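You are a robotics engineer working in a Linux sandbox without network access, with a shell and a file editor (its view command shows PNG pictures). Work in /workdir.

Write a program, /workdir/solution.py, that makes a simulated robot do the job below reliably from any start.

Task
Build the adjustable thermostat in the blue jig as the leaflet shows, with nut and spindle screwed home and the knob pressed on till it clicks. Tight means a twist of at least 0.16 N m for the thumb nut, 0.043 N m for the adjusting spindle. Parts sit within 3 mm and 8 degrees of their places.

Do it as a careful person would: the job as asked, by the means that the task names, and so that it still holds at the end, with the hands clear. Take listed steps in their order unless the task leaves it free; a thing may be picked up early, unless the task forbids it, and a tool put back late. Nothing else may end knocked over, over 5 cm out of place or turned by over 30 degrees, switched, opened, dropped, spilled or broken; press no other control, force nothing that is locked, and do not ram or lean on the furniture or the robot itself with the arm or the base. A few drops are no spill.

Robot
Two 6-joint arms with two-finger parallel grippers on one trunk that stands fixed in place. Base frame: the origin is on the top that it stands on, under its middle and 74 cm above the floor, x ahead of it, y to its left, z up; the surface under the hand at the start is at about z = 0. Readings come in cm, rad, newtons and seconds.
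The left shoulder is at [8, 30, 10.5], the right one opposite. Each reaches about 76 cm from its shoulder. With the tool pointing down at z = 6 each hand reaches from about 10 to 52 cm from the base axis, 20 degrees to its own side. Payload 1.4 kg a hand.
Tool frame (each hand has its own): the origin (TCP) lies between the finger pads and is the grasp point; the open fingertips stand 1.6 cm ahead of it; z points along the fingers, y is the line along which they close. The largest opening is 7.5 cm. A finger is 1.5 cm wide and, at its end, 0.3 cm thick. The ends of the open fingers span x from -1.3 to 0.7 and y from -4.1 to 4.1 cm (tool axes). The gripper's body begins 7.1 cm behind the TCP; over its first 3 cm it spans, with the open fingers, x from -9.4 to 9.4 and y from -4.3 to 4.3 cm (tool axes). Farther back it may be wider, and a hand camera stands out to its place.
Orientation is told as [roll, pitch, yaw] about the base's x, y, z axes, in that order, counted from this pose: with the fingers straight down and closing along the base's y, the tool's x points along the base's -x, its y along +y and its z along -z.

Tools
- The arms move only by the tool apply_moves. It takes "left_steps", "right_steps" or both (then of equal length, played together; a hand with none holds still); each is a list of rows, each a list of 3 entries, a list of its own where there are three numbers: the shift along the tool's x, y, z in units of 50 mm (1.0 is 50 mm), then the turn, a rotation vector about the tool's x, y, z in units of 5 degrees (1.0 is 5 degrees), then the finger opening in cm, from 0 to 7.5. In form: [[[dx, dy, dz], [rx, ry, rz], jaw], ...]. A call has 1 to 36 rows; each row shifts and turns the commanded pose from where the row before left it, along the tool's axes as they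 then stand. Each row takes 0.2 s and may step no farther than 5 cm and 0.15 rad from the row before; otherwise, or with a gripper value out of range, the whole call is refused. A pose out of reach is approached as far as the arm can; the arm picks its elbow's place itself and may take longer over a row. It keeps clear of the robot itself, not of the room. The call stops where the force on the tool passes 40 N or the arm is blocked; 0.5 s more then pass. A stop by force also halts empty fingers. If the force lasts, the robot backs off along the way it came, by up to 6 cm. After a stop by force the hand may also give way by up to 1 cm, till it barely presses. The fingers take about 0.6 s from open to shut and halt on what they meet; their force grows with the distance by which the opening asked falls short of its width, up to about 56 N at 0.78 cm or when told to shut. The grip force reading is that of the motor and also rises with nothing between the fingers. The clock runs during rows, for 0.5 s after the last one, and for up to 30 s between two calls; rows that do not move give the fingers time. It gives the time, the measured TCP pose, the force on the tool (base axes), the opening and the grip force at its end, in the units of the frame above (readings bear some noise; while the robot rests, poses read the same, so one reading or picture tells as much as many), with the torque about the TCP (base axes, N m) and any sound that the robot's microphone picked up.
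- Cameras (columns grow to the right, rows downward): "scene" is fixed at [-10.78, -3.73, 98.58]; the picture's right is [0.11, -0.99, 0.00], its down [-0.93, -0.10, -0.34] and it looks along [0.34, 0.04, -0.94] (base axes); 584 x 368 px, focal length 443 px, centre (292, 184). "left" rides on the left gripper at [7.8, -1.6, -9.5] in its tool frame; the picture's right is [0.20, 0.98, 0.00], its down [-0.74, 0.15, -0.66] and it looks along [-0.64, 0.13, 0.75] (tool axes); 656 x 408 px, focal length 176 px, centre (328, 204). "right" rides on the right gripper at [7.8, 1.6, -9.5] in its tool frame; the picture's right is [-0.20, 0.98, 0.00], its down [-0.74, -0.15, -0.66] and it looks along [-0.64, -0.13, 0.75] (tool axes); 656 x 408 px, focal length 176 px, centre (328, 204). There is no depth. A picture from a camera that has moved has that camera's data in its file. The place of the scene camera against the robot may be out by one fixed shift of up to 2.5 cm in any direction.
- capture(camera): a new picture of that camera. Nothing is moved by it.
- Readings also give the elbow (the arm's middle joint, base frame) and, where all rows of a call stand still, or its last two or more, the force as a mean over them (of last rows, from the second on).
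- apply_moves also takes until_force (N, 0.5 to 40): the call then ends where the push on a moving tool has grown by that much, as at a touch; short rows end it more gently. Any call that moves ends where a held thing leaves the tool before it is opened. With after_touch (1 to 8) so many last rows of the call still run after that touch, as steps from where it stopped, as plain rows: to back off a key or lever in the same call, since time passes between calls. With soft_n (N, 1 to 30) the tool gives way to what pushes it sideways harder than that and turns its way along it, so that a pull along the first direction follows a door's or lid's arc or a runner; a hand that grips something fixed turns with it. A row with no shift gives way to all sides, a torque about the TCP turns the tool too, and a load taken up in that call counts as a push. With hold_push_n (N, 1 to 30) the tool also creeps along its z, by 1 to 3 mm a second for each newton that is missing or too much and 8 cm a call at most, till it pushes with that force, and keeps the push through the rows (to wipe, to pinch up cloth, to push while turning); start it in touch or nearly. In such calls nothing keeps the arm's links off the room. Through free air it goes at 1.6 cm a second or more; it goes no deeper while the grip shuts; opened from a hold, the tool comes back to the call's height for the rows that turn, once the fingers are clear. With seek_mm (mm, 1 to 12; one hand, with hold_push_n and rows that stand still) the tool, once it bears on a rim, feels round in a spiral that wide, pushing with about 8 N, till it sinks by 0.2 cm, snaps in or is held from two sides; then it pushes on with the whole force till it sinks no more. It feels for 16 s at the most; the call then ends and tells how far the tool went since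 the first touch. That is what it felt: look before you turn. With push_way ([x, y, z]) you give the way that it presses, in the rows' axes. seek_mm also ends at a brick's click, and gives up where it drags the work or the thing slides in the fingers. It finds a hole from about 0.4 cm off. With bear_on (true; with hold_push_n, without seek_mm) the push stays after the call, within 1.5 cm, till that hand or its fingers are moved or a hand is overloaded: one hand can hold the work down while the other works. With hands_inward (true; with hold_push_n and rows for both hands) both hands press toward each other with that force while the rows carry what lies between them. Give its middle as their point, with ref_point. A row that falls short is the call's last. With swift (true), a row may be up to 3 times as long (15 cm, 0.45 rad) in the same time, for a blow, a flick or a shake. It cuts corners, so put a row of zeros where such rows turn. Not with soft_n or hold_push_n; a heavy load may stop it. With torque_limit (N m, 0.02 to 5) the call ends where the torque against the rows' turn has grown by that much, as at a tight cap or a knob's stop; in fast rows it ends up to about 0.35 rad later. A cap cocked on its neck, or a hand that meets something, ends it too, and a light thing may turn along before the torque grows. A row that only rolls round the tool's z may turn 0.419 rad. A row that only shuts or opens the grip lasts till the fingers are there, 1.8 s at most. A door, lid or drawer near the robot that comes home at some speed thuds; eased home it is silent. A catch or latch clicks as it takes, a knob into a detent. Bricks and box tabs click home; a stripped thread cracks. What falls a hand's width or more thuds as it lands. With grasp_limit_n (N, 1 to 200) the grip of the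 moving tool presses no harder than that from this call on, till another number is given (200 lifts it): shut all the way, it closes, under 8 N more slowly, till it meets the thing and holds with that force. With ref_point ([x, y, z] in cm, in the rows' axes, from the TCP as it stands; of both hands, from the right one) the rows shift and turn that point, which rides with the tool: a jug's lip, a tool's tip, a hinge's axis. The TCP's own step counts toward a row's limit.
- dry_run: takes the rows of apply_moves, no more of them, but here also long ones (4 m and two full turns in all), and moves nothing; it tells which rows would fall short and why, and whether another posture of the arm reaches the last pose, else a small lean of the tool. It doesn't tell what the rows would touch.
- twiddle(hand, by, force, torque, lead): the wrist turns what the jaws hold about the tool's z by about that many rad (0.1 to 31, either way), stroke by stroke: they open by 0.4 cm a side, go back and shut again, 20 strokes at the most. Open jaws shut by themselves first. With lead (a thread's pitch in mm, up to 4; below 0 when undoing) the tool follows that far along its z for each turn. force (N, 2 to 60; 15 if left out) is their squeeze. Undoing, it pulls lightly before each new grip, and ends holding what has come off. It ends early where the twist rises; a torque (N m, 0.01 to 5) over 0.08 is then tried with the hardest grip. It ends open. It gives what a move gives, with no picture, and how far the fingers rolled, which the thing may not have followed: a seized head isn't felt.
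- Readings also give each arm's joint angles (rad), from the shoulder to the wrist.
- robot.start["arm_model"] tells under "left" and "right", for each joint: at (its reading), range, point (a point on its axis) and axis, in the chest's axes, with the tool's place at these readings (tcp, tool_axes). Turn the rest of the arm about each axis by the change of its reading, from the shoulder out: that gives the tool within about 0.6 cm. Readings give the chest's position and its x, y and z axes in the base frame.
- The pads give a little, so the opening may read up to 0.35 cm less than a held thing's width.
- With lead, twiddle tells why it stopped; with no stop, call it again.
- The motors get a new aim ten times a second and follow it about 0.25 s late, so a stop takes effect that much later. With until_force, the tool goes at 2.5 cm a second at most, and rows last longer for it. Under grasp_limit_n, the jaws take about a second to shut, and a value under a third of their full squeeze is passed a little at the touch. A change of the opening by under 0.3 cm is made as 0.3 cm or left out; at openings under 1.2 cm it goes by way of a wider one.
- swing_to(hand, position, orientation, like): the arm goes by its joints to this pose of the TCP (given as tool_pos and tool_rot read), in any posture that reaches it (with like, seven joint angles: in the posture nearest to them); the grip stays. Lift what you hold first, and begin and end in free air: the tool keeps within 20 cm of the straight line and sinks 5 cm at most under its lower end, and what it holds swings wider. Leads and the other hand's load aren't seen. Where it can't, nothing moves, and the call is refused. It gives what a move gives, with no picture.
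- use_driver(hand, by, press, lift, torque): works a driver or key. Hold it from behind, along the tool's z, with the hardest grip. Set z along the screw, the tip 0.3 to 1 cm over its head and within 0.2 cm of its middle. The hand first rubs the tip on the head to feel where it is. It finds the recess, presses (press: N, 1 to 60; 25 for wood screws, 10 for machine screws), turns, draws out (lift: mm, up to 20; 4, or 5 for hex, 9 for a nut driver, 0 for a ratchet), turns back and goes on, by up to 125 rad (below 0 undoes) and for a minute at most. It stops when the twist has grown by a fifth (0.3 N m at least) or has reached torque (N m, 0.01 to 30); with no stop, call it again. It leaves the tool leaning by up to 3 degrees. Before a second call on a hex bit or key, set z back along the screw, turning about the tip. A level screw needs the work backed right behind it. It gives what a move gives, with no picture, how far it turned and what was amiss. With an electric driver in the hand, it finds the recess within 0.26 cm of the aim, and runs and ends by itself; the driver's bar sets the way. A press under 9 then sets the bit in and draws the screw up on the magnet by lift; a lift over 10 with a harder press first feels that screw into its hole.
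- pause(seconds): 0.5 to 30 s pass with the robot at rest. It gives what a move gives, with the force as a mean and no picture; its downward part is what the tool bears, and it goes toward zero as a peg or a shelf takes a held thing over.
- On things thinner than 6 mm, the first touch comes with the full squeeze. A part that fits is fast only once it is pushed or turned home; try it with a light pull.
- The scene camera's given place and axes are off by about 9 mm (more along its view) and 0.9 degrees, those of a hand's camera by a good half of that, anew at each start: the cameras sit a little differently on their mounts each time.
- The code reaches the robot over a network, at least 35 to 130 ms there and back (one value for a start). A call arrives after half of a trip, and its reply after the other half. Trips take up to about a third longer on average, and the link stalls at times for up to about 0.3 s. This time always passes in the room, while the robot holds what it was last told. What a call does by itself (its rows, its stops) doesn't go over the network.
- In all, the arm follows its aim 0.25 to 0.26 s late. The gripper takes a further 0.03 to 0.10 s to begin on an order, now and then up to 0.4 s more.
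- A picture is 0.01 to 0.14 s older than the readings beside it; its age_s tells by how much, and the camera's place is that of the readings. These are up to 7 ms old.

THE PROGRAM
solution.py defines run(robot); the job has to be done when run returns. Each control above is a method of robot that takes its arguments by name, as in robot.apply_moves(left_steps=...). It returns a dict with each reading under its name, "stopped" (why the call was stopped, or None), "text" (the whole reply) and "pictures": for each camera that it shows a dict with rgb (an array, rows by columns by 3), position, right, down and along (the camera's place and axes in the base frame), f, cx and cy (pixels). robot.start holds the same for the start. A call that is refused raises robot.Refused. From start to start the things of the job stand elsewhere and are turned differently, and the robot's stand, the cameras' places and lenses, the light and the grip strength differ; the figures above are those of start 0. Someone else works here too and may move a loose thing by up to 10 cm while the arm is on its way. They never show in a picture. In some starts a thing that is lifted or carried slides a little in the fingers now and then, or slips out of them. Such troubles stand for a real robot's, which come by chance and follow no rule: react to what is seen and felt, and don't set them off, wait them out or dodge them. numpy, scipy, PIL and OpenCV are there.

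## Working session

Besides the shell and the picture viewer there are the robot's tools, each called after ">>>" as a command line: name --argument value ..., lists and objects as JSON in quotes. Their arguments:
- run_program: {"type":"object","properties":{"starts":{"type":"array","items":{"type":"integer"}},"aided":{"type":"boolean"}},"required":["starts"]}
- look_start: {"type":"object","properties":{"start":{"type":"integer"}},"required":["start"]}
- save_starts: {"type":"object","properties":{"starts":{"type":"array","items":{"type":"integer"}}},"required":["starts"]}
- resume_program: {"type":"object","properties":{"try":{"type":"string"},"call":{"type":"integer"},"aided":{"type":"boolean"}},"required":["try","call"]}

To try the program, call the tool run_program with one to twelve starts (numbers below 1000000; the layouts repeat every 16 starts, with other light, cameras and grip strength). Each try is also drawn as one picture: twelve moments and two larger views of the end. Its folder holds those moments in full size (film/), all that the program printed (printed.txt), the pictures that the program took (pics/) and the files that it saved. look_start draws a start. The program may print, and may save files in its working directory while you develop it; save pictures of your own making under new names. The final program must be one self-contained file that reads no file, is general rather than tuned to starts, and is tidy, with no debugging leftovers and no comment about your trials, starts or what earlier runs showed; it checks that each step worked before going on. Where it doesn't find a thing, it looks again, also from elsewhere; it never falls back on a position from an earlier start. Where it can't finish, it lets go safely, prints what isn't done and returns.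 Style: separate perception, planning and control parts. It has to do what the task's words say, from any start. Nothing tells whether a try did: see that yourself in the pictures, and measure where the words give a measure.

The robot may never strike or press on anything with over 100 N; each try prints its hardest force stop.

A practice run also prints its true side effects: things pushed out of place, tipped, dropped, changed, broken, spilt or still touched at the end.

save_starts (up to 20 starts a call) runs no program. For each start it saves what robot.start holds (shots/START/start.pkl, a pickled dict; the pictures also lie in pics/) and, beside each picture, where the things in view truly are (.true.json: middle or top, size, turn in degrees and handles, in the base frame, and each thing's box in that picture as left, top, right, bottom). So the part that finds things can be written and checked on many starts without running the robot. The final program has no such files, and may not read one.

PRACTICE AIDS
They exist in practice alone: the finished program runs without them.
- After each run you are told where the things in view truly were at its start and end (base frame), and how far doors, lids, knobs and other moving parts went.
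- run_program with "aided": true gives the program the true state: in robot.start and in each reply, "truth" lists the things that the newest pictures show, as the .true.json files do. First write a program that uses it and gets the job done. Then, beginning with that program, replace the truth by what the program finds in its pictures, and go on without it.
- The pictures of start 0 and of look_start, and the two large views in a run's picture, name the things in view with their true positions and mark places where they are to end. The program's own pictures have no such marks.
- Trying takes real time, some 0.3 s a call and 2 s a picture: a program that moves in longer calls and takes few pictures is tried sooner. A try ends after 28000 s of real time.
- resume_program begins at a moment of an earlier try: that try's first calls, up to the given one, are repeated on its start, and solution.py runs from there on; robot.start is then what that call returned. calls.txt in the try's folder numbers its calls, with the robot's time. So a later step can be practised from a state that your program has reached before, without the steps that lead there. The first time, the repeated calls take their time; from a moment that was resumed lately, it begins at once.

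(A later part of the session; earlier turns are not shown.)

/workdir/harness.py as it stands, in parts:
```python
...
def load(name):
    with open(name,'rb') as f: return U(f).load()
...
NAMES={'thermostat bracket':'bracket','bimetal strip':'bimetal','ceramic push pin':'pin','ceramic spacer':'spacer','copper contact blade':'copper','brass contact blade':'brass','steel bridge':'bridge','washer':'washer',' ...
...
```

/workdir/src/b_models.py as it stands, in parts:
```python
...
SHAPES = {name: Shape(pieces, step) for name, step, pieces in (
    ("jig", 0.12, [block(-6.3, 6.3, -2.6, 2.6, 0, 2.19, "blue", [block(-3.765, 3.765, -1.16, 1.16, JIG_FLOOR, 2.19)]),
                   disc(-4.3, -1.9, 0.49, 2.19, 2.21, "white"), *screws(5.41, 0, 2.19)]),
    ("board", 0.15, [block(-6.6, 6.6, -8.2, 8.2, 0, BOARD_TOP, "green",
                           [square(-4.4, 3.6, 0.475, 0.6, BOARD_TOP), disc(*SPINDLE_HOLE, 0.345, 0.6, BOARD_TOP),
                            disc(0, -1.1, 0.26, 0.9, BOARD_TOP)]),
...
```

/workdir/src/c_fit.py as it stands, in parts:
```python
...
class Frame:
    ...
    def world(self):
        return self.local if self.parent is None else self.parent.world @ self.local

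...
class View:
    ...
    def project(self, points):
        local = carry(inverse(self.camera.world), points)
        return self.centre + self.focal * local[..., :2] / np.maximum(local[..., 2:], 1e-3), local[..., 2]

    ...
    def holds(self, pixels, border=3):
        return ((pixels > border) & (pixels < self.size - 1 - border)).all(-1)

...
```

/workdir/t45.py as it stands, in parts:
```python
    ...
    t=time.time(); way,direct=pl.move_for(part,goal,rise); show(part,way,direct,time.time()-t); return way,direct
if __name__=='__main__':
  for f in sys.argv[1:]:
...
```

```bash
cd /workdir && for s in 7 1 4 6; do echo == $s; grep -h "DROPPING\|PICKED" runs/031_start$s/log.txt | cut -c1-200; done
```

```text
== 7
[247 240s] DROPPING spindle tilt 103 [25.96 -3.19  6.72] -0.63 right [ 0.12 -0.    2.48] [ 0.11  0.14 -0.98] 2.00
[268 255s] PICKED spindle right 1.94 T[16.6, -24.5, 4.0] -150/92 z[3.0, 5.0]
[660 348s] DROPPING bridge tilt 68 [31.37 16.11  6.51] 1.61 left [ 3.1  -0.   -0.38] [-0.02  0.34 -0.94] 1.80
[702 376s] PICKED bridge left 1.76 T[34.2, 22.0, 4.5] -87/0 z[4.2, 4.9]
[809 415s] DROPPING nut tilt 67 [23.65 -0.33  7.09] 1.92 right [0.57 0.15 0.72] [ 0.48  0.13 -0.87] 2.40
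[830 428s] PICKED nut right 2.31 T[40.5, -19.8, 3.5] -171/1 z[2.9, 4.2]
[1226 526s] DROPPING bimetal tilt 69 [21.02  8.65  9.49] 0.85 left [-0.33 -0.   -0.18] [ 0.12 -0.55 -0.83] 1.80
[1301 559s] DROPPING knob tilt 69 [24.21  1.47  5.1 ] 1.78 right [-0.31 -0.18  0.41] [-0.37 -0.21 -0.91] 2.56
[1325 576s] PICKED knob right 2.49 T[19.9, -32.4, 4.0] -49/2 z[3.0, 4.9]
[1558 850s] DROPPING pin tilt 69 [28.55  1.18  4.56] 1.84 left [-0.07 -0.26  0.77] [-0.13 -0.48 -0.87] 0.40
[1579 868s] PICKED pin left 0.29 unseen
[1866 958s] DROPPING copper tilt 17 [21.42 13.81  6.92] 1.16 left [ 2.9   0.   -0.29] [ 0.05  0.18 -0.98] 0.74
[1886 974s] PICKED copper left 0.66 T[23.2, 19.8, 4.6] -91/1 z[4.3, 4.9]
[1983 1045s] DROPPING tube tilt 67 [27.59  4.05  4.99] 1.90 left [-0.   -0.63  1.38] [ 0.38 -0.43 -0.82] 0.85
[2009 1064s] PICKED tube left 0.77 T[33.4, 14.6, 4.3] -140/2 z[3.3, 5.4]
[2189 1147s] DROPPING brass tilt 69 [19.94  5.13 10.1 ] 1.35 left [ 0.93  0.   -0.19] [-0.   -0.5  -0.87] 1.80
[2230 1175s] PICKED brass left 1.76 T[28.8, 21.5, 4.5] -89/1 z[4.2, 4.7]
[2389 1281s] DROPPING bracket tilt 68 [19.49 -3.83  7.19] 1.83 left [-2.1  -0.76  1.82] [-0.03 -0.5  -0.87] 0.49
[2419 1302s] PICKED bracket left 0.44 T[11.8, 6.2, 4.9] -4/1 z[2.8, 7.0]
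[2489 1361s] DROPPING washer tilt 17 [18.18 -4.01  6.81] 1.54 right [ 0.1   0.06 -0.06] [-0. -0. -1.] 1.41
[2532 1390s] PICKED washer right 1.23 T[30.4, -17.0, 4.5] -128/1 z[4.4, 4.6]
[2640 1448s] DROPPING spacer tilt 17 [22.18  0.48  5.8 ] 1.86 right [0.03 0.03 0.08] [-0.06 -0.06 -1.  ] 2.21
[2661 1462s] PICKED spacer right 2.11 T[20.5, -14.6, 5.7] -90/2 z[5.4, 6.0]
[2779 1514s] DROPPING ring tilt 17 [ 27.4  -17.45   4.51] 1.98 right [-0.06  0.02  0.01] [-0.16  0.04 -0.99] 2.42
[2797 1528s] PICKED ring right 2.22 T[25.2, -23.4, 5.4] -90/1 z[5.2, 5.6]
== 1
[219 201s] DROPPING spindle tilt 92 [32.78 -1.    4.5 ] 1.72 right [ 0.42 -0.    2.54] [-0.04 -0.07 -1.  ] 1.80
[397 227s] DROPPING bridge tilt 92 [32.37  1.44  5.54] 0.90 right [2.11 0.   0.01] [ 0.01  0.71 -0.71] 1.80
[433 248s] PICKED bridge right 1.76 T[38.6, 21.0, 4.0] -90/1 z[3.6, 4.4]
[545 347s] DROPPING nut tilt 17 [29.43 -3.61  5.83] 1.93 left [0.04 0.04 0.45] [ 0.06  0.06 -1.  ] 2.40
[570 364s] PICKED nut left 2.19 T[43.2, 4.9, 3.0] 65/0 z[2.4, 3.6]
[770 452s] DROPPING bimetal tilt 17 [23.29  6.44  4.46] 1.62 left [-1.02  0.   -0.26] [ 0.06  0.17 -0.98] 1.80
[790 465s] PICKED bimetal left 1.73 T[26.2, 21.0, 4.9] -89/2 z[4.5, 5.3]
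[853 505s] DROPPING knob tilt 17 [25.07 -4.46  4.39] 1.97 right [-0.05  0.05  0.3 ] [-0.06  0.06 -1.  ] 2.56
[876 518s] PICKED knob right 2.51 T[42.5, -31.6, 3.5] 43/1 z[2.6, 4.3]
[985 607s] DROPPING pin tilt 69 [ 37.08 -10.04   6.36] 1.88 right [-0.13  0.23  0.77] [-0.25  0.43 -0.87] 0.40
[1005 622s] PICKED pin right 0.30 unseen
[1115 680s] DROPPING copper tilt 107 [28.27  4.9   8.03] 0.64 left [ 0.25  0.   -0.17] [ 0.01  0.57 -0.82] 1.80
[1149 704s] PICKED copper left 1.73 T[31.0, 22.0, 4.5] -90/1 z[4.3, 4.8]
[1257 847s] DROPPING tube tilt 107 [32.29  7.75  7.81] 1.40 left [-0.   -0.44  1.28] [ 0.15 -0.69 -0.71] 0.85
[1302 880s] PICKED tube left 0.81 T[35.9, 18.3, 4.5] 12/2 z[3.5, 5.6]
[1607 964s] DROPPING brass tilt 67 [32.32 14.   10.51] 1.79 left [ 1.19 -0.   -0.04] [ 0.   -0.5  -0.86] 1.80
[1625 977s] PICKED brass left 1.73 T[34.5, 20.8, 4.4] -91/1 z[4.2, 4.7]
[1775 1056s] DROPPING bracket tilt 68 [21.2   3.85  7.02] 1.60 left [-2.1   0.32  1.56] [ 0.1   0.24 -0.97] 0.49
[1800 1075s] PICKED bracket left 0.46 T[16.3, 1.2, 5.0] -24/1 z[2.8, 7.1]
[1883 1292s] DROPPING washer tilt 17 [30.33 -5.56  4.8 ] 1.48 right [ 0.1   0.06 -0.06] [ 0. -0. -1.] 1.41
[1924 1320s] PICKED washer right 1.30 T[35.6, -16.9, 4.8] -106/1 z[4.7, 4.9]
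[2031 1383s] DROPPING spacer tilt 17 [22.96 -8.15  3.86] 1.86 right [0.18 0.1  0.11] [ 0.08  0.04 -1.  ] 2.21
[2050 1396s] PICKED spacer right 2.02 T[25.5, -23.4, 5.5] -90/2 z[5.2, 5.9]
[2194 1449s] DROPPING ring tilt 102 [ 27.29 -12.59   5.32] 0.45 right [0.32 0.32 0.45] [ 0.58  0.58 -0.57] 2.42
[2221 1464s] PICKED ring right 2.32 T[30.4, -23.3, 5.7] -91/2 z[5.4, 5.9]
== 4
[201 184s] DROPPING spindle tilt 17 [23.88 10.74  4.78] 1.66 left [ 0.39 -0.    2.36] [-0.1   0.33 -0.94] 1.80
[222 199s] PICKED spindle left 1.71 T[32.1, 17.3, 3.4] 153/89 z[2.5, 4.3]
[441 268s] DROPPING bridge tilt 17 [23.12 13.53  8.12] 1.78 left [ 3.05  0.   -0.32] [ 0.02 -0.25 -0.97] 1.80
[464 283s] PICKED bridge left 1.76 T[34.7, 31.4, 4.7] -81/1 z[4.3, 5.1]
[650 437s] DROPPING nut tilt 69 [26.49 12.02  5.54] 1.89 left [-0.09 -0.34  0.6 ] [-0.14 -0.56 -0.82] 2.40
[672 452s] PICKED nut left 2.30 T[31.0, 4.6, 3.6] 163/0 z[2.9, 4.2]
[908 542s] DROPPING bimetal tilt 97 [22.96 15.49 10.26] 0.59 left [-0.42 -0.   -0.1 ] [ 0.06 -0.5  -0.87] 1.80
[927 556s] PICKED bimetal left 1.74 T[20.6, 31.0, 4.7] -89/1 z[4.3, 5.1]
[967 573s] DROPPING knob tilt 17 [27.7  -4.34  4.2 ] 1.98 right [0.13 0.03 0.31] [ 0.08  0.02 -1.  ] 2.56
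[985 586s] PICKED knob right 2.38 T[39.0, -21.0, 3.6] -50/1 z[2.7, 4.5]
[1136 737s] DROPPING pin tilt 103 [20.07 12.93  6.52] 1.72 left [-0.   -0.53  1.06] [ 0.   -0.71 -0.71] 0.40
[1169 760s] PICKED pin left 0.28 T[15.1, 2.8, 4.0] 83/2 z[3.3, 4.7]
[1325 826s] DROPPING copper tilt 69 [21.23 22.14 10.05] 1.31 left [ 0.3  -0.   -0.17] [ 0.03 -0.57 -0.82] 1.80
[1370 857s] PICKED copper left 1.76 T[24.6, 30.2, 4.4] -92/2 z[4.1, 4.7]
[1452 952s] DROPPING tube tilt 103 [21.69 11.49  5.39] 1.64 left [ 0.   -0.65  1.55] [ 0.71 -0.29 -0.64] 0.85
[1489 975s] PICKED tube left 0.81 T[28.2, -19.1, 3.4] 158/1 z[2.3, 4.4]
[1705 1060s] DROPPING brass tilt 17 [26.3  20.7   7.08] 1.85 left [ 0.49  0.   -0.29] [-0.02 -0.17 -0.98] 1.80
[1730 1079s] PICKED brass left 1.76 T[29.1, 30.7, 4.4] -98/2 z[4.1, 4.6]
[2001 1172s] DROPPING bracket tilt 17 [14.05  8.31  5.55] 1.79 left [-2.33  0.    1.52] [ 0.01 -0.08 -1.  ] 0.49
[2036 1195s] PICKED bracket left 0.42 T[10.0, 12.2, 4.8] 91/2 z[2.6, 7.0]
[2167 1257s] DROPPING washer tilt 67 [18.12 -4.37  4.78] 1.69 right [ 0.13 -0.13  0.02] [ 0.35 -0.36 -0.86] 1.41
[2186 1276s] PICKED washer right 1.32 T[25.4, -4.4, 5.4] -90/1 z[5.3, 5.5]
[2331 1344s] DROPPING spacer tilt 17 [23.18  6.98  6.81] 1.77 left [ 0.13 -0.47  0.21] [ 0.07 -0.25 -0.97] 2.21
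[2357 1362s] PICKED spacer left 2.02 T[20.5, -13.4, 5.6] -90/1 z[5.2, 5.9]
[2476 1436s] DROPPING ring tilt 69 [26.95 -1.67  5.2 ] 1.95 right [-0.17  0.17  0.11] [-0.4   0.4  -0.82] 2.42
[2495 1451s] PICKED ring right 2.30 T[25.4, -13.4, 5.5] -91/1 z[5.3, 5.8]
== 6
[199 183s] DROPPING spindle tilt 109 [21.42  8.88  5.39] 1.94 left [0.41 0.   2.57] [-0.1   0.13 -0.99] 1.80
[218 198s] PICKED spindle left 1.70 T[18.8, 11.1, 3.9] 126/92 z[2.9, 4.9]
[454 269s] DROPPING bridge tilt 17 [33.94 -2.22  6.  ] 1.54 left [ 3.44  0.   -0.17] [-0.11 -0.49 -0.87] 1.80
[475 284s] PICKED bridge left 1.78 T[39.0, 21.6, 4.7] -102/1 z[4.3, 5.1]
[560 360s] DROPPING nut tilt 103 [31.21  7.53  6.92] 1.51 left [ 0.43 -0.43  0.88] [ 0.5  -0.5  -0.71] 2.40
[582 375s] PICKED nut left 2.26 T[44.6, -0.6, 3.1] 144/0 z[2.5, 3.7]
[785 474s] DROPPING bimetal tilt 92 [26.54 13.32  5.79] 0.68 left [-0.89  0.   -0.08] [-0.01  0.57 -0.82] 1.80
[827 499s] PICKED bimetal left 1.78 T[25.5, 20.7, 4.6] -89/2 z[4.2, 5.0]
[1098 606s] DROPPING knob tilt 17 [22.78  2.4   4.74] 1.37 right [-0.04 -0.06  0.3 ] [-0.05 -0.07 -1.  ] 2.56
[1146 620s] DROPPING pin tilt 69 [22.94  1.75  6.04] 1.82 left [-0.21 -0.12  0.75] [-0.37 -0.21 -0.91] 0.40
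[1169 639s] PICKED pin left 0.30 unseen
[1305 702s] DROPPING copper tilt 69 [29.92  8.31  8.68] 1.62 left [-0.21  0.   -0.26] [ 0.03  0.26 -0.97] 1.80
[1325 720s] PICKED copper left 1.78 T[29.2, 20.4, 4.5] -95/2 z[4.2, 4.8]
[1545 863s] DROPPING tube tilt 68 [13.94 -8.85  6.33] 1.46 right [ 0.   -0.41  1.24] [ 0.01 -0.64 -0.77] 0.85
[1566 881s] PICKED tube right 0.81 T[17.0, -16.1, 3.9] 91/1 z[2.8, 4.9]
[1670 927s] DROPPING brass tilt 17 [25.95 19.07  4.4 ] 1.95 left [ 0.56  0.   -0.29] [-0.    0.17 -0.98] 1.80
[1692 942s] PICKED brass left 1.74 T[34.2, 20.8, 4.3] -91/1 z[4.0, 4.6]
[1816 1004s] DROPPING bracket tilt 17 [23.01 -3.43  4.99] 1.87 right [3.3  0.59 1.53] [ 0.23  0.12 -0.97] 0.69
[1846 1022s] PICKED bracket right 0.63 T[41.8, -8.8, 4.4] -61/0 z[2.3, 6.5]
[1909 1090s] DROPPING washer tilt 69 [ 26.19 -12.75   6.83] 0.93 right [-0.   -0.15 -0.02] [-0.   -0.26 -0.97] 1.41
[1954 1122s] PICKED washer right 1.22 T[34.0, -18.4, 4.3] -114/1 z[4.2, 4.4]
[2069 1188s] DROPPING spacer tilt 69 [ 26.94 -13.51   6.18] 1.58 right [0.14 0.52 0.39] [ 0.15  0.55 -0.82] 2.21
[2112 1217s] PICKED spacer right 2.07 T[30.5, -18.4, 5.0] -97/2 z[4.6, 5.3]
[2224 1287s] DROPPING ring tilt 68 [ 30.72 -11.19   5.32] 1.53 right [0.12 0.47 0.33] [ 0.17  0.63 -0.76] 2.42
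[2248 1305s] PICKED ring right 2.22 T[30.3, -23.4, 5.6] -90/1 z[5.4, 5.8]
```

```bash
cd /workdir && grep -n "" runs/031_start7/log.txt | awk -F'[][ ]' '{print}' | sed -n '/DROPPING bimetal/,/RECOVER/p' | grep -v "route\|objection" | cut -c1-220; ls runs/031_start7/*.pkl | head -60
```

```text
260:[1226 526s] DROPPING bimetal tilt 69 [21.02  8.65  9.49] 0.85 left [-0.33 -0.   -0.18] [ 0.12 -0.55 -0.83] 1.80
262:[1232 530s]   look65 bimet=0.72/218 jig=0.81/74 l[-0.2 0.9 0.7|-5 6 -3] part [-0.2 0.3 -0.0|-0 0 -0] sig [0.5 0.7 0.1|3 2 2]
263:[1233 531s]   settle True 1 [-12.4 -0.4 18.4|13 -4 8] -> [-0.4 -0.0 0.1|2 5 4]
264:[1234 532s]   look66 bimet=0.85/253 l[-0.2 0.4 0.9|4 -3 3] part [-0.0 -0.0 0.0|-0 0 -0] sig [0.5 0.7 0.1|3 2 2]
265:[1236 533s]   settle True 2 [-5.2 0.2 6.7|-3 7 1] -> [0.6 -0.2 0.1|1 4 9]
266:[1237 534s]   look67 bimet=0.84/269 l[0.0 0.7 0.4|-3 -1 1] part [0.0 0.0 -0.0|-0 0 -0] sig [0.5 0.7 0.1|3 2 2]
267:[1238 534s]   settle True 1 [0.5 -1.0 -0.3|3 5 8] -> [0.1 -0.4 0.1|1 4 10]
268:[1239 535s]   look68 bimet=0.81/268 l[0.1 0.1 0.1|-1 2 1] part [-0.0 -0.0 0.0|-0 0 -0] sig [0.5 0.7 0.1|3 1 2]
269:[1247 539s]   settle False 8 [-3.9 -0.1 5.8|1 2 9] -> [0.1 1.8 1.2|1 14 4]
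270:[1248 540s]   look69 bimet=0.83/284 l[-0.3 0.4 0.6|2 -0 1] part [-0.0 -0.0 0.0|-0 -0 -0] sig [0.5 0.7 0.1|3 1 2]
271:[1256 543s]   settle False 8 [0.5 1.4 0.6|-2 14 3] -> [-0.2 0.8 0.9|9 11 -11]
272:[1257 544s]   look70 bimet=0.87/284 l[-0.6 0.2 0.3|2 -0 -2] part [0.0 -0.0 0.0|-0 0 -0] sig [0.5 0.7 0.1|3 1 2]
273:[1265 548s]   settle False 8 [0.4 0.6 0.6|6 11 -9] -> [0.1 0.8 0.9|6 7 0]
274:[1266 548s]   look71 bimet=0.88/283 l[-0.2 0.2 0.3|1 0 -0] part [-0.0 -0.0 0.0|-0 0 -0] sig [0.5 0.7 0.1|3 1 2]
275:[1267 549s] shut 2.05 15.60
276:[1267 549s] FAILED bimetal job.pick(part,way); job.go_over(way.arm,way.goal@inverse(part.local),(0.0,)); way.arm.open(way.arm.gap+2.5)
277:    ~~~~~~~~^^^^^^^^^^
278:  File "/workdir/harness.py", line 63, in g
279:    t=time.time(); r=f(self,*a,**k)
280:                     ~^^^^^^^^^^^^^
281:  File "/workdir/src/i_job.py", line 251, in pick
282:    raise Setback(f"the fingers missed the {part.name}")
283:f_arm.Setback: the fingers missed the bimetal
284:
285:[1267 549s] RECOVER the fingers missed the bimetal T[19.5, 20.5, 1.8] -84/0 z[1.4, 2.1]
runs/031_start7/ck_0.pkl
runs/031_start7/ck_bimetal.pkl
runs/031_start7/ck_bracket.pkl
runs/031_start7/ck_brass.pkl
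runs/031_start7/ck_bridge.pkl
runs/031_start7/ck_copper.pkl
runs/031_start7/ck_knob.pkl
runs/031_start7/ck_nut.pkl
runs/031_start7/ck_pin.pkl
runs/031_start7/ck_r1267.pkl
runs/031_start7/ck_ring.pkl
runs/031_start7/ck_spacer.pkl
runs/031_start7/ck_spindle.pkl
runs/031_start7/ck_tube.pkl
runs/031_start7/ck_washer.pkl
runs/031_start7/fallen_1388_knob.pkl
runs/031_start7/fallen_1428_knob.pkl
runs/031_start7/fallen_1470_knob.pkl
runs/031_start7/fallen_1633_pin.pkl
runs/031_start7/fallen_1929_copper.pkl
runs/031_start7/fallen_1938_copper.pkl
runs/031_start7/fallen_1946_copper.pkl
runs/031_start7/fallen_2065_tube.pkl
runs/031_start7/fallen_2293_brass.pkl
runs/031_start7/fallen_2301_brass.pkl
runs/031_start7/fallen_2310_brass.pkl
runs/031_start7/fallen_2467_bracket.pkl
runs/031_start7/fallen_2585_washer.pkl
runs/031_start7/fallen_2715_spacer.pkl
runs/031_start7/fallen_2827_ring.pkl
runs/031_start7/fallen_328_spindle.pkl
runs/031_start7/fallen_731_bridge.pkl
runs/031_start7/fallen_886_nut.pkl
runs/031_start7/fallen_898_nut.pkl
runs/031_start7/scenery.pkl
runs/031_start7/stills.pkl
```

```bash
cd /workdir && for s in 7 1 4 6; do echo == $s; grep -h "IDENT" runs/031_start$s/log.txt | awk 'NR>0' | sed -n '/spindle/,$p' | awk -F'[][ ]' '$2>230' | cut -c1-150; done | grep -v "^$" | head -120; cat t49.py
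```

```text
== 7
[328 301s] IDENT spindle 9 1.4s ['1.36', '0.93', '0.52'] 0 [28.93 -9.08  0.92] 8/90 T[25.7, -9.8, 0.9] 98/90 z[-0.2, 2.1]
[731 404s] IDENT bridge 3 4.2s ['1.17', '1.05', '1.03'] 0 [33.52 13.04  0.71] -81/180 T[33.3, 10.0, 0.4] -81/180 z[0.0, 0.7]
[886 475s] IDENT nut 8 1.8s ['0.85', '0.80', '0.80'] 2 None
[898 486s] IDENT nut 10 2.6s ['0.53', '0.52', '0.44'] 0 None
[1388 652s] IDENT knob 9 15.9s ['0.86', '0.80', '0.73'] 2 None
[1428 718s] IDENT knob 15 22.2s ['0.73', '0.73', '0.55'] 2 None
[1470 790s] IDENT knob 21 30.6s ['0.75', '0.59', '0.58'] 1 None
[1523 842s] IDENT pin 9 1.1s ['1.34', '0.57', '0.54'] 0 [37.69  1.63  0.  ] 0/0 T[37.0, 1.1, 0.7] -6/0 z[0.0, 1.3]
[1633 924s] IDENT pin 7 6.1s ['1.36', '1.00', '0.87'] 0 [28.6   1.04  0.2 ] 98/91 T[27.9, 0.0, 0.2] -173/90 z[0.0, 0.4]
[1929 1016s] IDENT copper 5 0.8s ['1.26', '1.23', '1.10'] 2 [21.32 14.01  0.79] -80/171 T[20.8, 13.3, 0.2] -80/0 z[0.0, 0.4]
[1938 1025s] IDENT copper 7 2.7s ['1.25', '1.24', '1.01'] 2 [21.33 13.83  0.07] -80/0 T[20.8, 13.3, 0.2] -80/0 z[0.0, 0.4]
[1946 1037s] IDENT copper 9 6.1s ['1.27', '1.27', '0.95'] 2 [21.33 13.9   0.15] -80/1 T[20.8, 13.3, 0.2] -80/0 z[0.0, 0.4]
[2065 1126s] IDENT tube 8 7.9s ['1.36', '0.93', '0.57'] 0 [29.43  6.91  0.43] -152/90 T[28.5, 5.5, 0.4] -21/90 z[0.0, 0.9]
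[2293 1237s] IDENT brass 9 4.4s ['1.39', '1.38', '1.17'] 2 [29.71  1.    0.41] 119/10 T[28.6, 1.2, 0.4] 118/166 z[-0.1, 1.0]
[2301 1249s] IDENT brass 11 5.8s ['1.36', '1.35', '1.18'] 2 [29.71  1.    0.37] 119/14 T[28.6, 1.2, 0.4] 118/166 z[-0.1, 1.0]
[2310 1265s] IDENT brass 13 6.2s ['1.35', '1.35', '1.11'] 2 [29.74  1.02  0.46] 119/164 T[28.6, 1.2, 0.4] 118/166 z[-0.1, 1.0]
[2467 1353s] IDENT bracket 6 3.6s ['1.34', '0.91', '0.69'] 0 [13.18  1.44  1.14] -26/101 T[13.3, 3.2, 0.7] -28/101 z[-0.8, 2.2]
[2585 1438s] IDENT washer 7 1.6s ['1.24', '0.69', '0.46'] 0 [19.81 -3.84  0.  ] -0/0 T[19.0, -4.1, 0.1] -48/180 z[0.0, 0.2]
[2715 1503s] IDENT spacer 7 2.0s ['1.29', '0.60', '0.53'] 0 [10.86  7.35  0.01] 0/0 T[10.2, 7.2, 0.3] -2/180 z[0.0, 0.6]
[2827 1549s] IDENT ring 4 0.2s ['1.30'] 0 [ 27.99 -17.33   1.61] 0/0 T[26.9, -17.7, 1.8] -65/0 z[1.6, 2.0]
== 1
[488 300s] IDENT bridge 7 6.4s ['1.21', '1.16', '1.14'] 3 [25.16  2.75  2.33] 180/159 T[22.7, 2.8, 1.2] 179/158 z[-0.5, 2.8]
[503 320s] IDENT bridge 10 8.0s ['1.31', '1.20', '1.16'] 2 [25.16  2.75  2.4 ] 180/157 T[22.7, 2.8, 1.2] 179/158 z[-0.5, 2.8]
[511 336s] IDENT bridge 12 8.4s ['1.31', '1.20', '1.16'] 2 [25.16  2.75  2.4 ] 180/157 T[22.7, 2.8, 1.2] 179/158 z[-0.5, 2.8]
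[617 406s] IDENT nut 6 4.8s ['1.41', '1.41', '0.74'] 2 [32.4  -5.58  0.01] -0/0 T[32.1, -5.6, 0.6] -137/0 z[0.0, 1.2]
[629 422s] IDENT nut 8 6.0s ['1.41', '1.40', '0.68'] 2 [32.39 -5.59  0.02] 0/0 T[32.1, -5.6, 0.6] -137/0 z[0.0, 1.2]
[638 434s] IDENT nut 10 5.3s ['1.41', '1.37', '0.71'] 2 [32.39 -5.57  0.02] -0/0 T[32.1, -5.6, 0.6] -137/0 z[0.0, 1.2]
[828 498s] IDENT bimetal 4 4.0s ['1.29', '1.14', '0.86'] 0 [22.82  5.78 -0.01] -156/0 T[20.9, 4.9, 0.4] -156/0 z[0.0, 0.7]
[930 567s] IDENT knob 7 4.9s ['1.41', '1.41', '0.54'] 2 [20.99 -3.3   1.7 ] -0/180 T[20.7, -3.4, 0.9] 30/180 z[0.0, 1.7]
[940 581s] IDENT knob 9 5.5s ['1.41', '1.41', '0.45'] 2 [20.99 -3.3   1.7 ] -0/180 T[20.7, -3.4, 0.9] 30/180 z[0.0, 1.7]
[950 598s] IDENT knob 11 6.5s ['1.41', '1.41', '0.44'] 2 [20.99 -3.3   1.7 ] -0/180 T[20.7, -3.4, 0.9] 30/180 z[0.0, 1.7]
[1057 668s] IDENT pin 7 4.1s ['1.18', '0.90', '0.61'] 0 [ 35.7 -12.2   0.2] -129/91 T[35.8, -11.7, 0.2] -33/90 z[-0.1, 0.5]
[1205 765s] IDENT copper 7 11.7s ['0.93', '0.69', '0.67'] 2 None
[1213 798s] IDENT copper 9 24.2s ['1.06', '0.99', '0.63'] 2 [20.89  5.3   0.23] 49/173 T[20.8, 5.5, 0.2] 49/173 z[-0.1, 0.5]
[1223 834s] IDENT copper 11 23.6s ['0.93', '0.92', '0.56'] 2 None
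[1353 932s] IDENT tube 6 4.7s ['1.35', '0.85', '0.62'] 0 [33.33  5.21  0.43] 44/90 T[32.6, 6.1, 0.4] -167/90 z[0.0, 0.9]
[1671 1023s] IDENT brass 5 2.5s ['1.38', '1.38', '1.24'] 2 [44.48 16.04 -0.  ] -100/3 T[44.0, 15.3, 0.2] -99/180 z[0.0, 0.4]
[1680 1033s] IDENT brass 7 4.4s ['1.35', '1.35', '1.19'] 2 [44.52 16.06 -0.1 ] -99/3 T[44.0, 15.3, 0.2] -99/180 z[0.0, 0.4]
[1688 1042s] IDENT brass 9 4.3s ['1.29', '1.28', '1.14'] 2 [44.52 16.06  0.05] -99/177 T[44.0, 15.3, 0.2] -99/180 z[0.0, 0.4]
[1848 1144s] IDENT bracket 6 26.3s ['1.03', '0.98', '0.93'] 3 [22.79  1.84  0.53] -3/29 T[20.5, 7.3, 0.9] -150/106 z[-0.9, 2.7]
[1862 1207s] IDENT bracket 9 45.1s ['0.81', '0.80', '0.80'] 2 None
[1872 1276s] IDENT bracket 11 51.1s ['1.01', '0.99', '0.88'] 2 [22.93  1.81  0.57] -7/133 T[20.5, 7.3, 0.9] -150/106 z[-0.9, 2.7]
[1990 1375s] IDENT washer 10 1.2s ['1.17', '0.75', '0.56'] 0 [ 31.24 -11.62  -0.  ] 0/0 T[30.9, -11.6, 0.1] 34/0 z[0.0, 0.2]
[2100 1436s] IDENT spacer 7 1.4s ['1.28', '0.74', '0.26'] 0 [22.52 -7.89 -0.  ] 0/0 T[22.2, -7.9, 0.3] -84/0 z[0.0, 0.6]
[2276 1506s] IDENT ring 7 0.7s ['1.21'] 0 [25.01 -7.37 -0.06] 0/1 T[24.7, -7.4, 0.2] 152/180 z[0.0, 0.4]
== 4
[281 248s] IDENT spindle 8 3.0s ['1.36', '1.02'] 0 [22.98 11.01  2.88] 93/90 T[22.9, 8.7, 2.8] -180/90 z[1.8, 3.8]
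[530 345s] IDENT bridge 10 7.4s ['1.37', '1.35', '1.12'] 2 [23.19 13.44  2.25] -72/1 T[24.0, 11.0, 2.6] -71/0 z[2.2, 2.9]
[570 385s] IDENT bridge 16 7.4s ['1.27', '1.25', '1.13'] 2 [23.21 13.42  2.17] -72/0 T[24.0, 11.0, 2.6] -71/0 z[2.2, 2.9]
[610 428s] IDENT bridge 22 9.2s ['1.27', '1.24', '1.13'] 2 [23.21 13.42  2.17] -72/0 T[24.0, 11.0, 2.6] -71/0 z[2.2, 2.9]
[728 499s] IDENT nut 7 3.6s ['1.41', '1.41', '1.18'] 2 [28.69  4.17 -0.01] 0/0 T[28.8, 4.0, 0.6] 147/180 z[0.0, 1.2]
[737 510s] IDENT nut 9 4.1s ['1.41', '1.41', '0.85'] 2 [28.75  4.12  1.37] 0/180 T[28.8, 4.0, 0.6] 147/180 z[0.0, 1.2]
[746 520s] IDENT nut 11 4.4s ['1.42', '1.42', '0.67'] 2 [28.83  4.11  1.21] -0/180 T[28.8, 4.0, 0.6] 147/180 z[0.0, 1.2]
[1042 640s] IDENT knob 8 6.8s ['1.30', '1.26', '0.78'] 2 [28.   -2.61  1.58] 2/4 T[28.0, -2.7, 2.5] -36/0 z[1.6, 3.3]
[1083 684s] IDENT knob 14 9.4s ['1.25', '1.23', '0.60'] 2 [27.96 -2.54  3.05] -1/174 T[28.0, -2.7, 2.5] -36/0 z[1.6, 3.3]
[1124 729s] IDENT knob 20 9.8s ['1.27', '1.18', '0.59'] 2 [27.96 -2.6   1.58] 1/4 T[28.0, -2.7, 2.5] -36/0 z[1.6, 3.3]
[1219 812s] IDENT pin 6 5.8s ['1.25', '1.06', '0.96'] 0 [18.1 11.6  0.2] 54/91 T[17.7, 10.9, 0.2] 144/90 z[0.0, 0.5]
[1418 914s] IDENT copper 5 1.7s ['1.30', '1.28', '1.19'] 3 [23.18 18.66  1.96] 109/159 T[23.0, 18.6, 1.7] 111/29 z[-0.1, 3.5]
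[1431 930s] IDENT copper 8 6.8s ['1.30', '1.28', '0.99'] 2 [23.17 18.51  1.8 ] 110/153 T[23.0, 18.6, 1.7] 111/29 z[-0.1, 3.5]
[1440 944s] IDENT copper 10 5.7s ['1.31', '1.29', '0.97'] 2 [23.17 18.51  1.78] 110/153 T[23.0, 18.6, 1.7] 111/29 z[-0.1, 3.5]
[1545 1039s] IDENT tube 7 9.4s ['1.33', '1.03', '0.85'] 0 [21.94 12.79  2.31] -54/88 T[21.9, 11.6, 2.3] 0/90 z[1.9, 2.8]
[1771 1125s] IDENT brass 4 4.9s ['1.41', '1.35', '1.26'] 2 [26.26 19.68  0.22] 94/3 T[26.1, 20.3, 0.1] 94/3 z[-0.3, 0.5]
[1780 1136s] IDENT brass 6 5.1s ['1.37', '1.32', '1.14'] 2 [26.26 19.7   0.2 ] 94/3 T[26.1, 20.3, 0.1] 94/3 z[-0.3, 0.5]
[1788 1148s] IDENT brass 8 5.0s ['1.21', '1.16', '1.01'] 2 [26.25 19.7   0.17] 94/3 T[26.1, 20.3, 0.1] 94/3 z[-0.3, 0.5]
[2084 1242s] IDENT bracket 6 3.8s ['1.28', '0.83', '0.72'] 0 [12.07  7.97  0.  ] 133/0 T[12.1, 7.7, 2.1] 133/0 z[0.0, 4.2]
[2252 1332s] IDENT washer 10 1.8s ['1.32', '0.75', '0.73'] 0 [13.31 -1.64  0.  ] 0/0 T[13.4, -1.8, 0.1] -92/0 z[0.0, 0.2]
[2428 1428s] IDENT spacer 10 1.8s ['1.30', '0.56', '0.39'] 0 [22.72  0.71  0.01] 0/0 T[22.8, 0.6, 0.3] -104/180 z[0.0, 0.6]
[2566 1509s] IDENT ring 10 1.5s ['1.33', '0.37', '0.31'] 0 [26.7   0.25  0.02] -0/1 T[26.8, 0.2, 0.2] -42/0 z[0.0, 0.4]
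== 6
[269 241s] IDENT spindle 6 0.5s ['1.23', '1.02', '0.73'] 0 [18.58  7.27  0.91] 31/90 T[17.5, 6.1, 0.9] -60/90 z[0.0, 1.8]
[542 351s] IDENT bridge 9 6.8s ['1.24', '1.12', '1.09'] 0 [35.96 -1.52  0.74] -129/176 T[35.1, -3.5, 0.4] -129/180 z[0.0, 0.7]
[634 425s] IDENT nut 6 3.9s ['1.15', '1.14', '0.77'] 2 [34.55 -2.18  0.2 ] 1/26 T[35.0, -2.0, 1.0] -112/156 z[-0.2, 2.3]
[644 440s] IDENT nut 8 6.1s ['1.21', '1.17', '0.77'] 2 [34.13 -1.67  1.62] 0/156 T[35.0, -2.0, 1.0] -112/156 z[-0.2, 2.3]
[652 452s] IDENT nut 10 6.1s ['1.23', '1.20', '1.06'] 2 [34.14 -1.67  1.6 ] 1/157 T[35.0, -2.0, 1.0] -112/156 z[-0.2, 2.3]
[869 540s] IDENT bimetal 5 6.0s ['1.17', '1.12', '0.75'] 2 [22.38 13.35  0.23] 177/173 T[21.3, 13.5, 0.1] 176/173 z[-0.6, 0.8]
[879 553s] IDENT bimetal 7 5.1s ['1.16', '1.12', '0.58'] 2 [22.38 13.39  0.07] 176/8 T[21.3, 13.5, 0.1] 176/173 z[-0.6, 0.8]
[887 566s] IDENT bimetal 9 5.8s ['1.22', '1.17', '0.60'] 2 [22.38 13.35  0.23] 176/173 T[21.3, 13.5, 0.1] 176/173 z[-0.6, 0.8]
[1218 686s] IDENT pin 6 2.7s ['1.18', '1.04', '0.99'] 0 [22.14  2.68  0.2 ] 131/91 T[23.3, 2.2, 0.2] -139/90 z[0.0, 0.5]
[1444 826s] IDENT copper 4 2.6s ['1.29', '1.28', '0.98'] 2 [32.57  2.3  -0.  ] -91/0 T[33.4, 1.9, 0.2] -91/0 z[0.0, 0.4]
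[1452 837s] IDENT copper 6 5.1s ['1.26', '1.26', '0.96'] 2 [32.6   2.25  0.02] -91/0 T[33.4, 1.9, 0.2] -91/0 z[0.0, 0.4]
[1460 846s] IDENT copper 8 3.7s ['1.24', '1.21', '0.90'] 2 [32.62  2.23 -0.01] -91/0 T[33.4, 1.9, 0.2] -91/0 z[0.0, 0.4]
[1598 914s] IDENT tube 3 2.3s ['1.36', '0.72', '0.70'] 0 [ 13.25 -11.18   0.42] -75/90 T[13.6, -12.0, 0.4] 69/90 z[0.0, 0.9]
[1721 970s] IDENT brass 3 1.7s ['1.41', '1.40', '1.24'] 2 [26.02 15.99  0.48] -56/8 T[27.3, 15.4, 0.6] -56/174 z[0.0, 1.2]
[1729 979s] IDENT brass 5 4.0s ['1.38', '1.38', '1.19'] 2 [26.01 16.02  0.46] -56/7 T[27.3, 15.4, 0.6] -56/174 z[0.0, 1.2]
[1737 990s] IDENT brass 7 5.4s ['1.35', '1.35', '1.17'] 2 [26.03 16.01  0.56] -56/173 T[27.3, 15.4, 0.6] -56/174 z[0.0, 1.2]
[1900 1081s] IDENT bracket 7 10.7s ['1.20', '0.78', '0.57'] 0 [19.44 -4.77  1.13] -69/101 T[18.3, -5.4, 0.7] -70/101 z[-0.8, 2.2]
[2011 1175s] IDENT washer 7 1.1s ['1.24', '0.32', '0.22'] 0 [ 31.51 -10.77   0.  ] -0/0 T[32.2, -10.8, 0.1] 9/0 z[0.0, 0.2]
[2171 1276s] IDENT spacer 8 0.5s ['1.33', '0.30', '0.27'] 0 [27.   -7.86  0.  ] 0/0 T[27.7, -7.9, 0.3] 156/180 z[0.0, 0.6]
[2302 1357s] IDENT ring 7 0.5s ['0.86'] 1 None
[2310 1366s] IDENT ring 8 1.1s ['0.97', '0.14'] 1 [ 31.17 -10.06   0.11] -0/7 T[31.8, -10.1, 0.3] 125/7 z[0.0, 0.7]
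[2314 1372s] IDENT ring 9 2.0s ['1.05', '0.32', '0.16'] 1 [ 31.18 -10.05   0.12] -0/7 T[31.8, -10.1, 0.3] 125/7 z[0.0, 0.7]
from t45 import *
s,stills,truth=load('runs/029_start3/stills.pkl')
scenery=[*s.fixtures.values(),*s.leaflets]
stills=[Still(x,scenery) for x in stills]; job=Job.__new__(Job); job.scene=s; job.rig=s.rig
for p in list(s.parts):
    s.parts.remove(p)
    for fallen in (False,True):
        t=time.time(); r,d=s.identify(stills,p.name,job.open_table()&around(p.middle,13),LIKELY,fallen)
        print(p.name,fallen,f'{time.time()-t:.1f}s',len(d),r and ((r.middle-p.middle).round(2),int(np.degrees(tilt_of(r.world)))),end=' | ')
        if r: s.parts.remove(r)
    s.parts.append(p); print()
```

```bash
cd /workdir && cat t45.py | head -30; cat > t50.py <<'E'
from harness import *
import sys
def last(s,name):
    fs=sorted(glob.glob(f'runs/031_start{s}/fallen_*_{name}.pkl'),key=lambda f:int(f.split('_')[-2])); return fs[-1]
def crops(s,name,n=3,half=2.2,size=200):
    sc,stills,truth,nm,area,part=load(last(s,name))
    t=[t for t in truth.values() if NAMES.get(t['name'])==name][0]
    mid=part.middle if part else np.array(t['centre'])+[.7,.4,0]
    half=SHAPES[name].radius+.5
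    res=[(np.linalg.norm(x.project(mid+[0,0,.0])[0]-x.project(mid+.1*x.camera.world[:3,0])[0])*10*x.holds(x.project(mid)[0])*(x.project(mid)[1]>1),k) for k,x in enumerate(stills)]
    out=[]
    for r,k in sorted(res)[::-1][:n]:
        x=stills[k]; c=x.project(mid)[0]; h=half*r; sc_=size/(2*h)
        M=np.array([[sc_,0,size/2-sc_*c[0]],[0,sc_,size/2-sc_*c[1]]]); im=cv2.warpAffine(x.rgb[:,:,::-1].astype('u1'),M,(size,size),flags=cv2.INTER_CUBIC)[::-1,::-1].copy()
        d=x.camera.place-mid
        cv2.putText(im,f"{s} {name} {t['tilt']:.0f} {r:.0f}px e{np.degrees(np.arcsin(d[2]/np.linalg.norm(d))):.0f}",(2,12),0,.42,(0,255,255),1); out.append(im)
    return np.hstack(out)
if __name__=='__main__':
    L=[(1,'nut'),(4,'nut'),(7,'nut'),(6,'nut'),(1,'knob'),(4,'knob'),(7,'knob'),(7,'copper'),(1,'brass'),(4,'brass'),(6,'bimetal'),(1,'bimetal')]
    ims=[crops(*a) for a in L]
    cv2.imwrite('v/m.png',np.vstack([np.hstack(ims[i:i+2]) for i in range(0,len(ims),2)]))
E
./py t50.py
```

```text
from harness import *
import harness
class R:
    Refused=Exception; start={}; calls=0
    def dry_run(s,**k): return {'text':''}
harness.ROBOT[0]=R()
for name in SHAPES if 0 else []:
    if name in BY_SIZE:
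        for a in attitudes_of(name,True): r=stencil(name,a).rest; print(name,a,f'{np.degrees(tilt_of(r)):.0f}',r[2].round(2),end=' | ')
print()
def show(part,way,direct,dt):
    s=part.world
    print(f'{part.name:8} {dt:5.1f}s',*([None] if way is None else ['direct' if direct else f'RELAY {way.goal[:3,3].round(1)} tilt {np.degrees(tilt_of(way.goal)):.0f}',f'{way.merit:.2f}',way.arm.side[0],'tip',carry(way.hold,[0,0,TIP]),'tilts %.0f %.0f'%tuple(180-np.degrees(tilt_of(x@way.hold)) for x in (s,way.goal)),(s@way.hold)[:3,0]]),flush=True)
def plan(job,n):
    step=STEPS[n]; part=job.loose(step.name); pl=job.planner
    for a in job.rig.arms: a.q=PARKED.copy(); a.hand.local=a.hand_pose(a.q)
    goal, rise = job.on_guide(step, step.release), max(step.clear, STUD_TOP) + 1.0 - step.release
    t=time.time(); way,direct=pl.move_for(part,goal,rise); show(part,way,direct,time.time()-t); return way,direct
if __name__=='__main__':
  for f in sys.argv[1:]:
    for n in range(15):
        try: job=load(f'runs/{f}/ck_{n}.pkl')[0]
        except FileNotFoundError: continue
        job.planner.stances={}
        plan(job,n)
```

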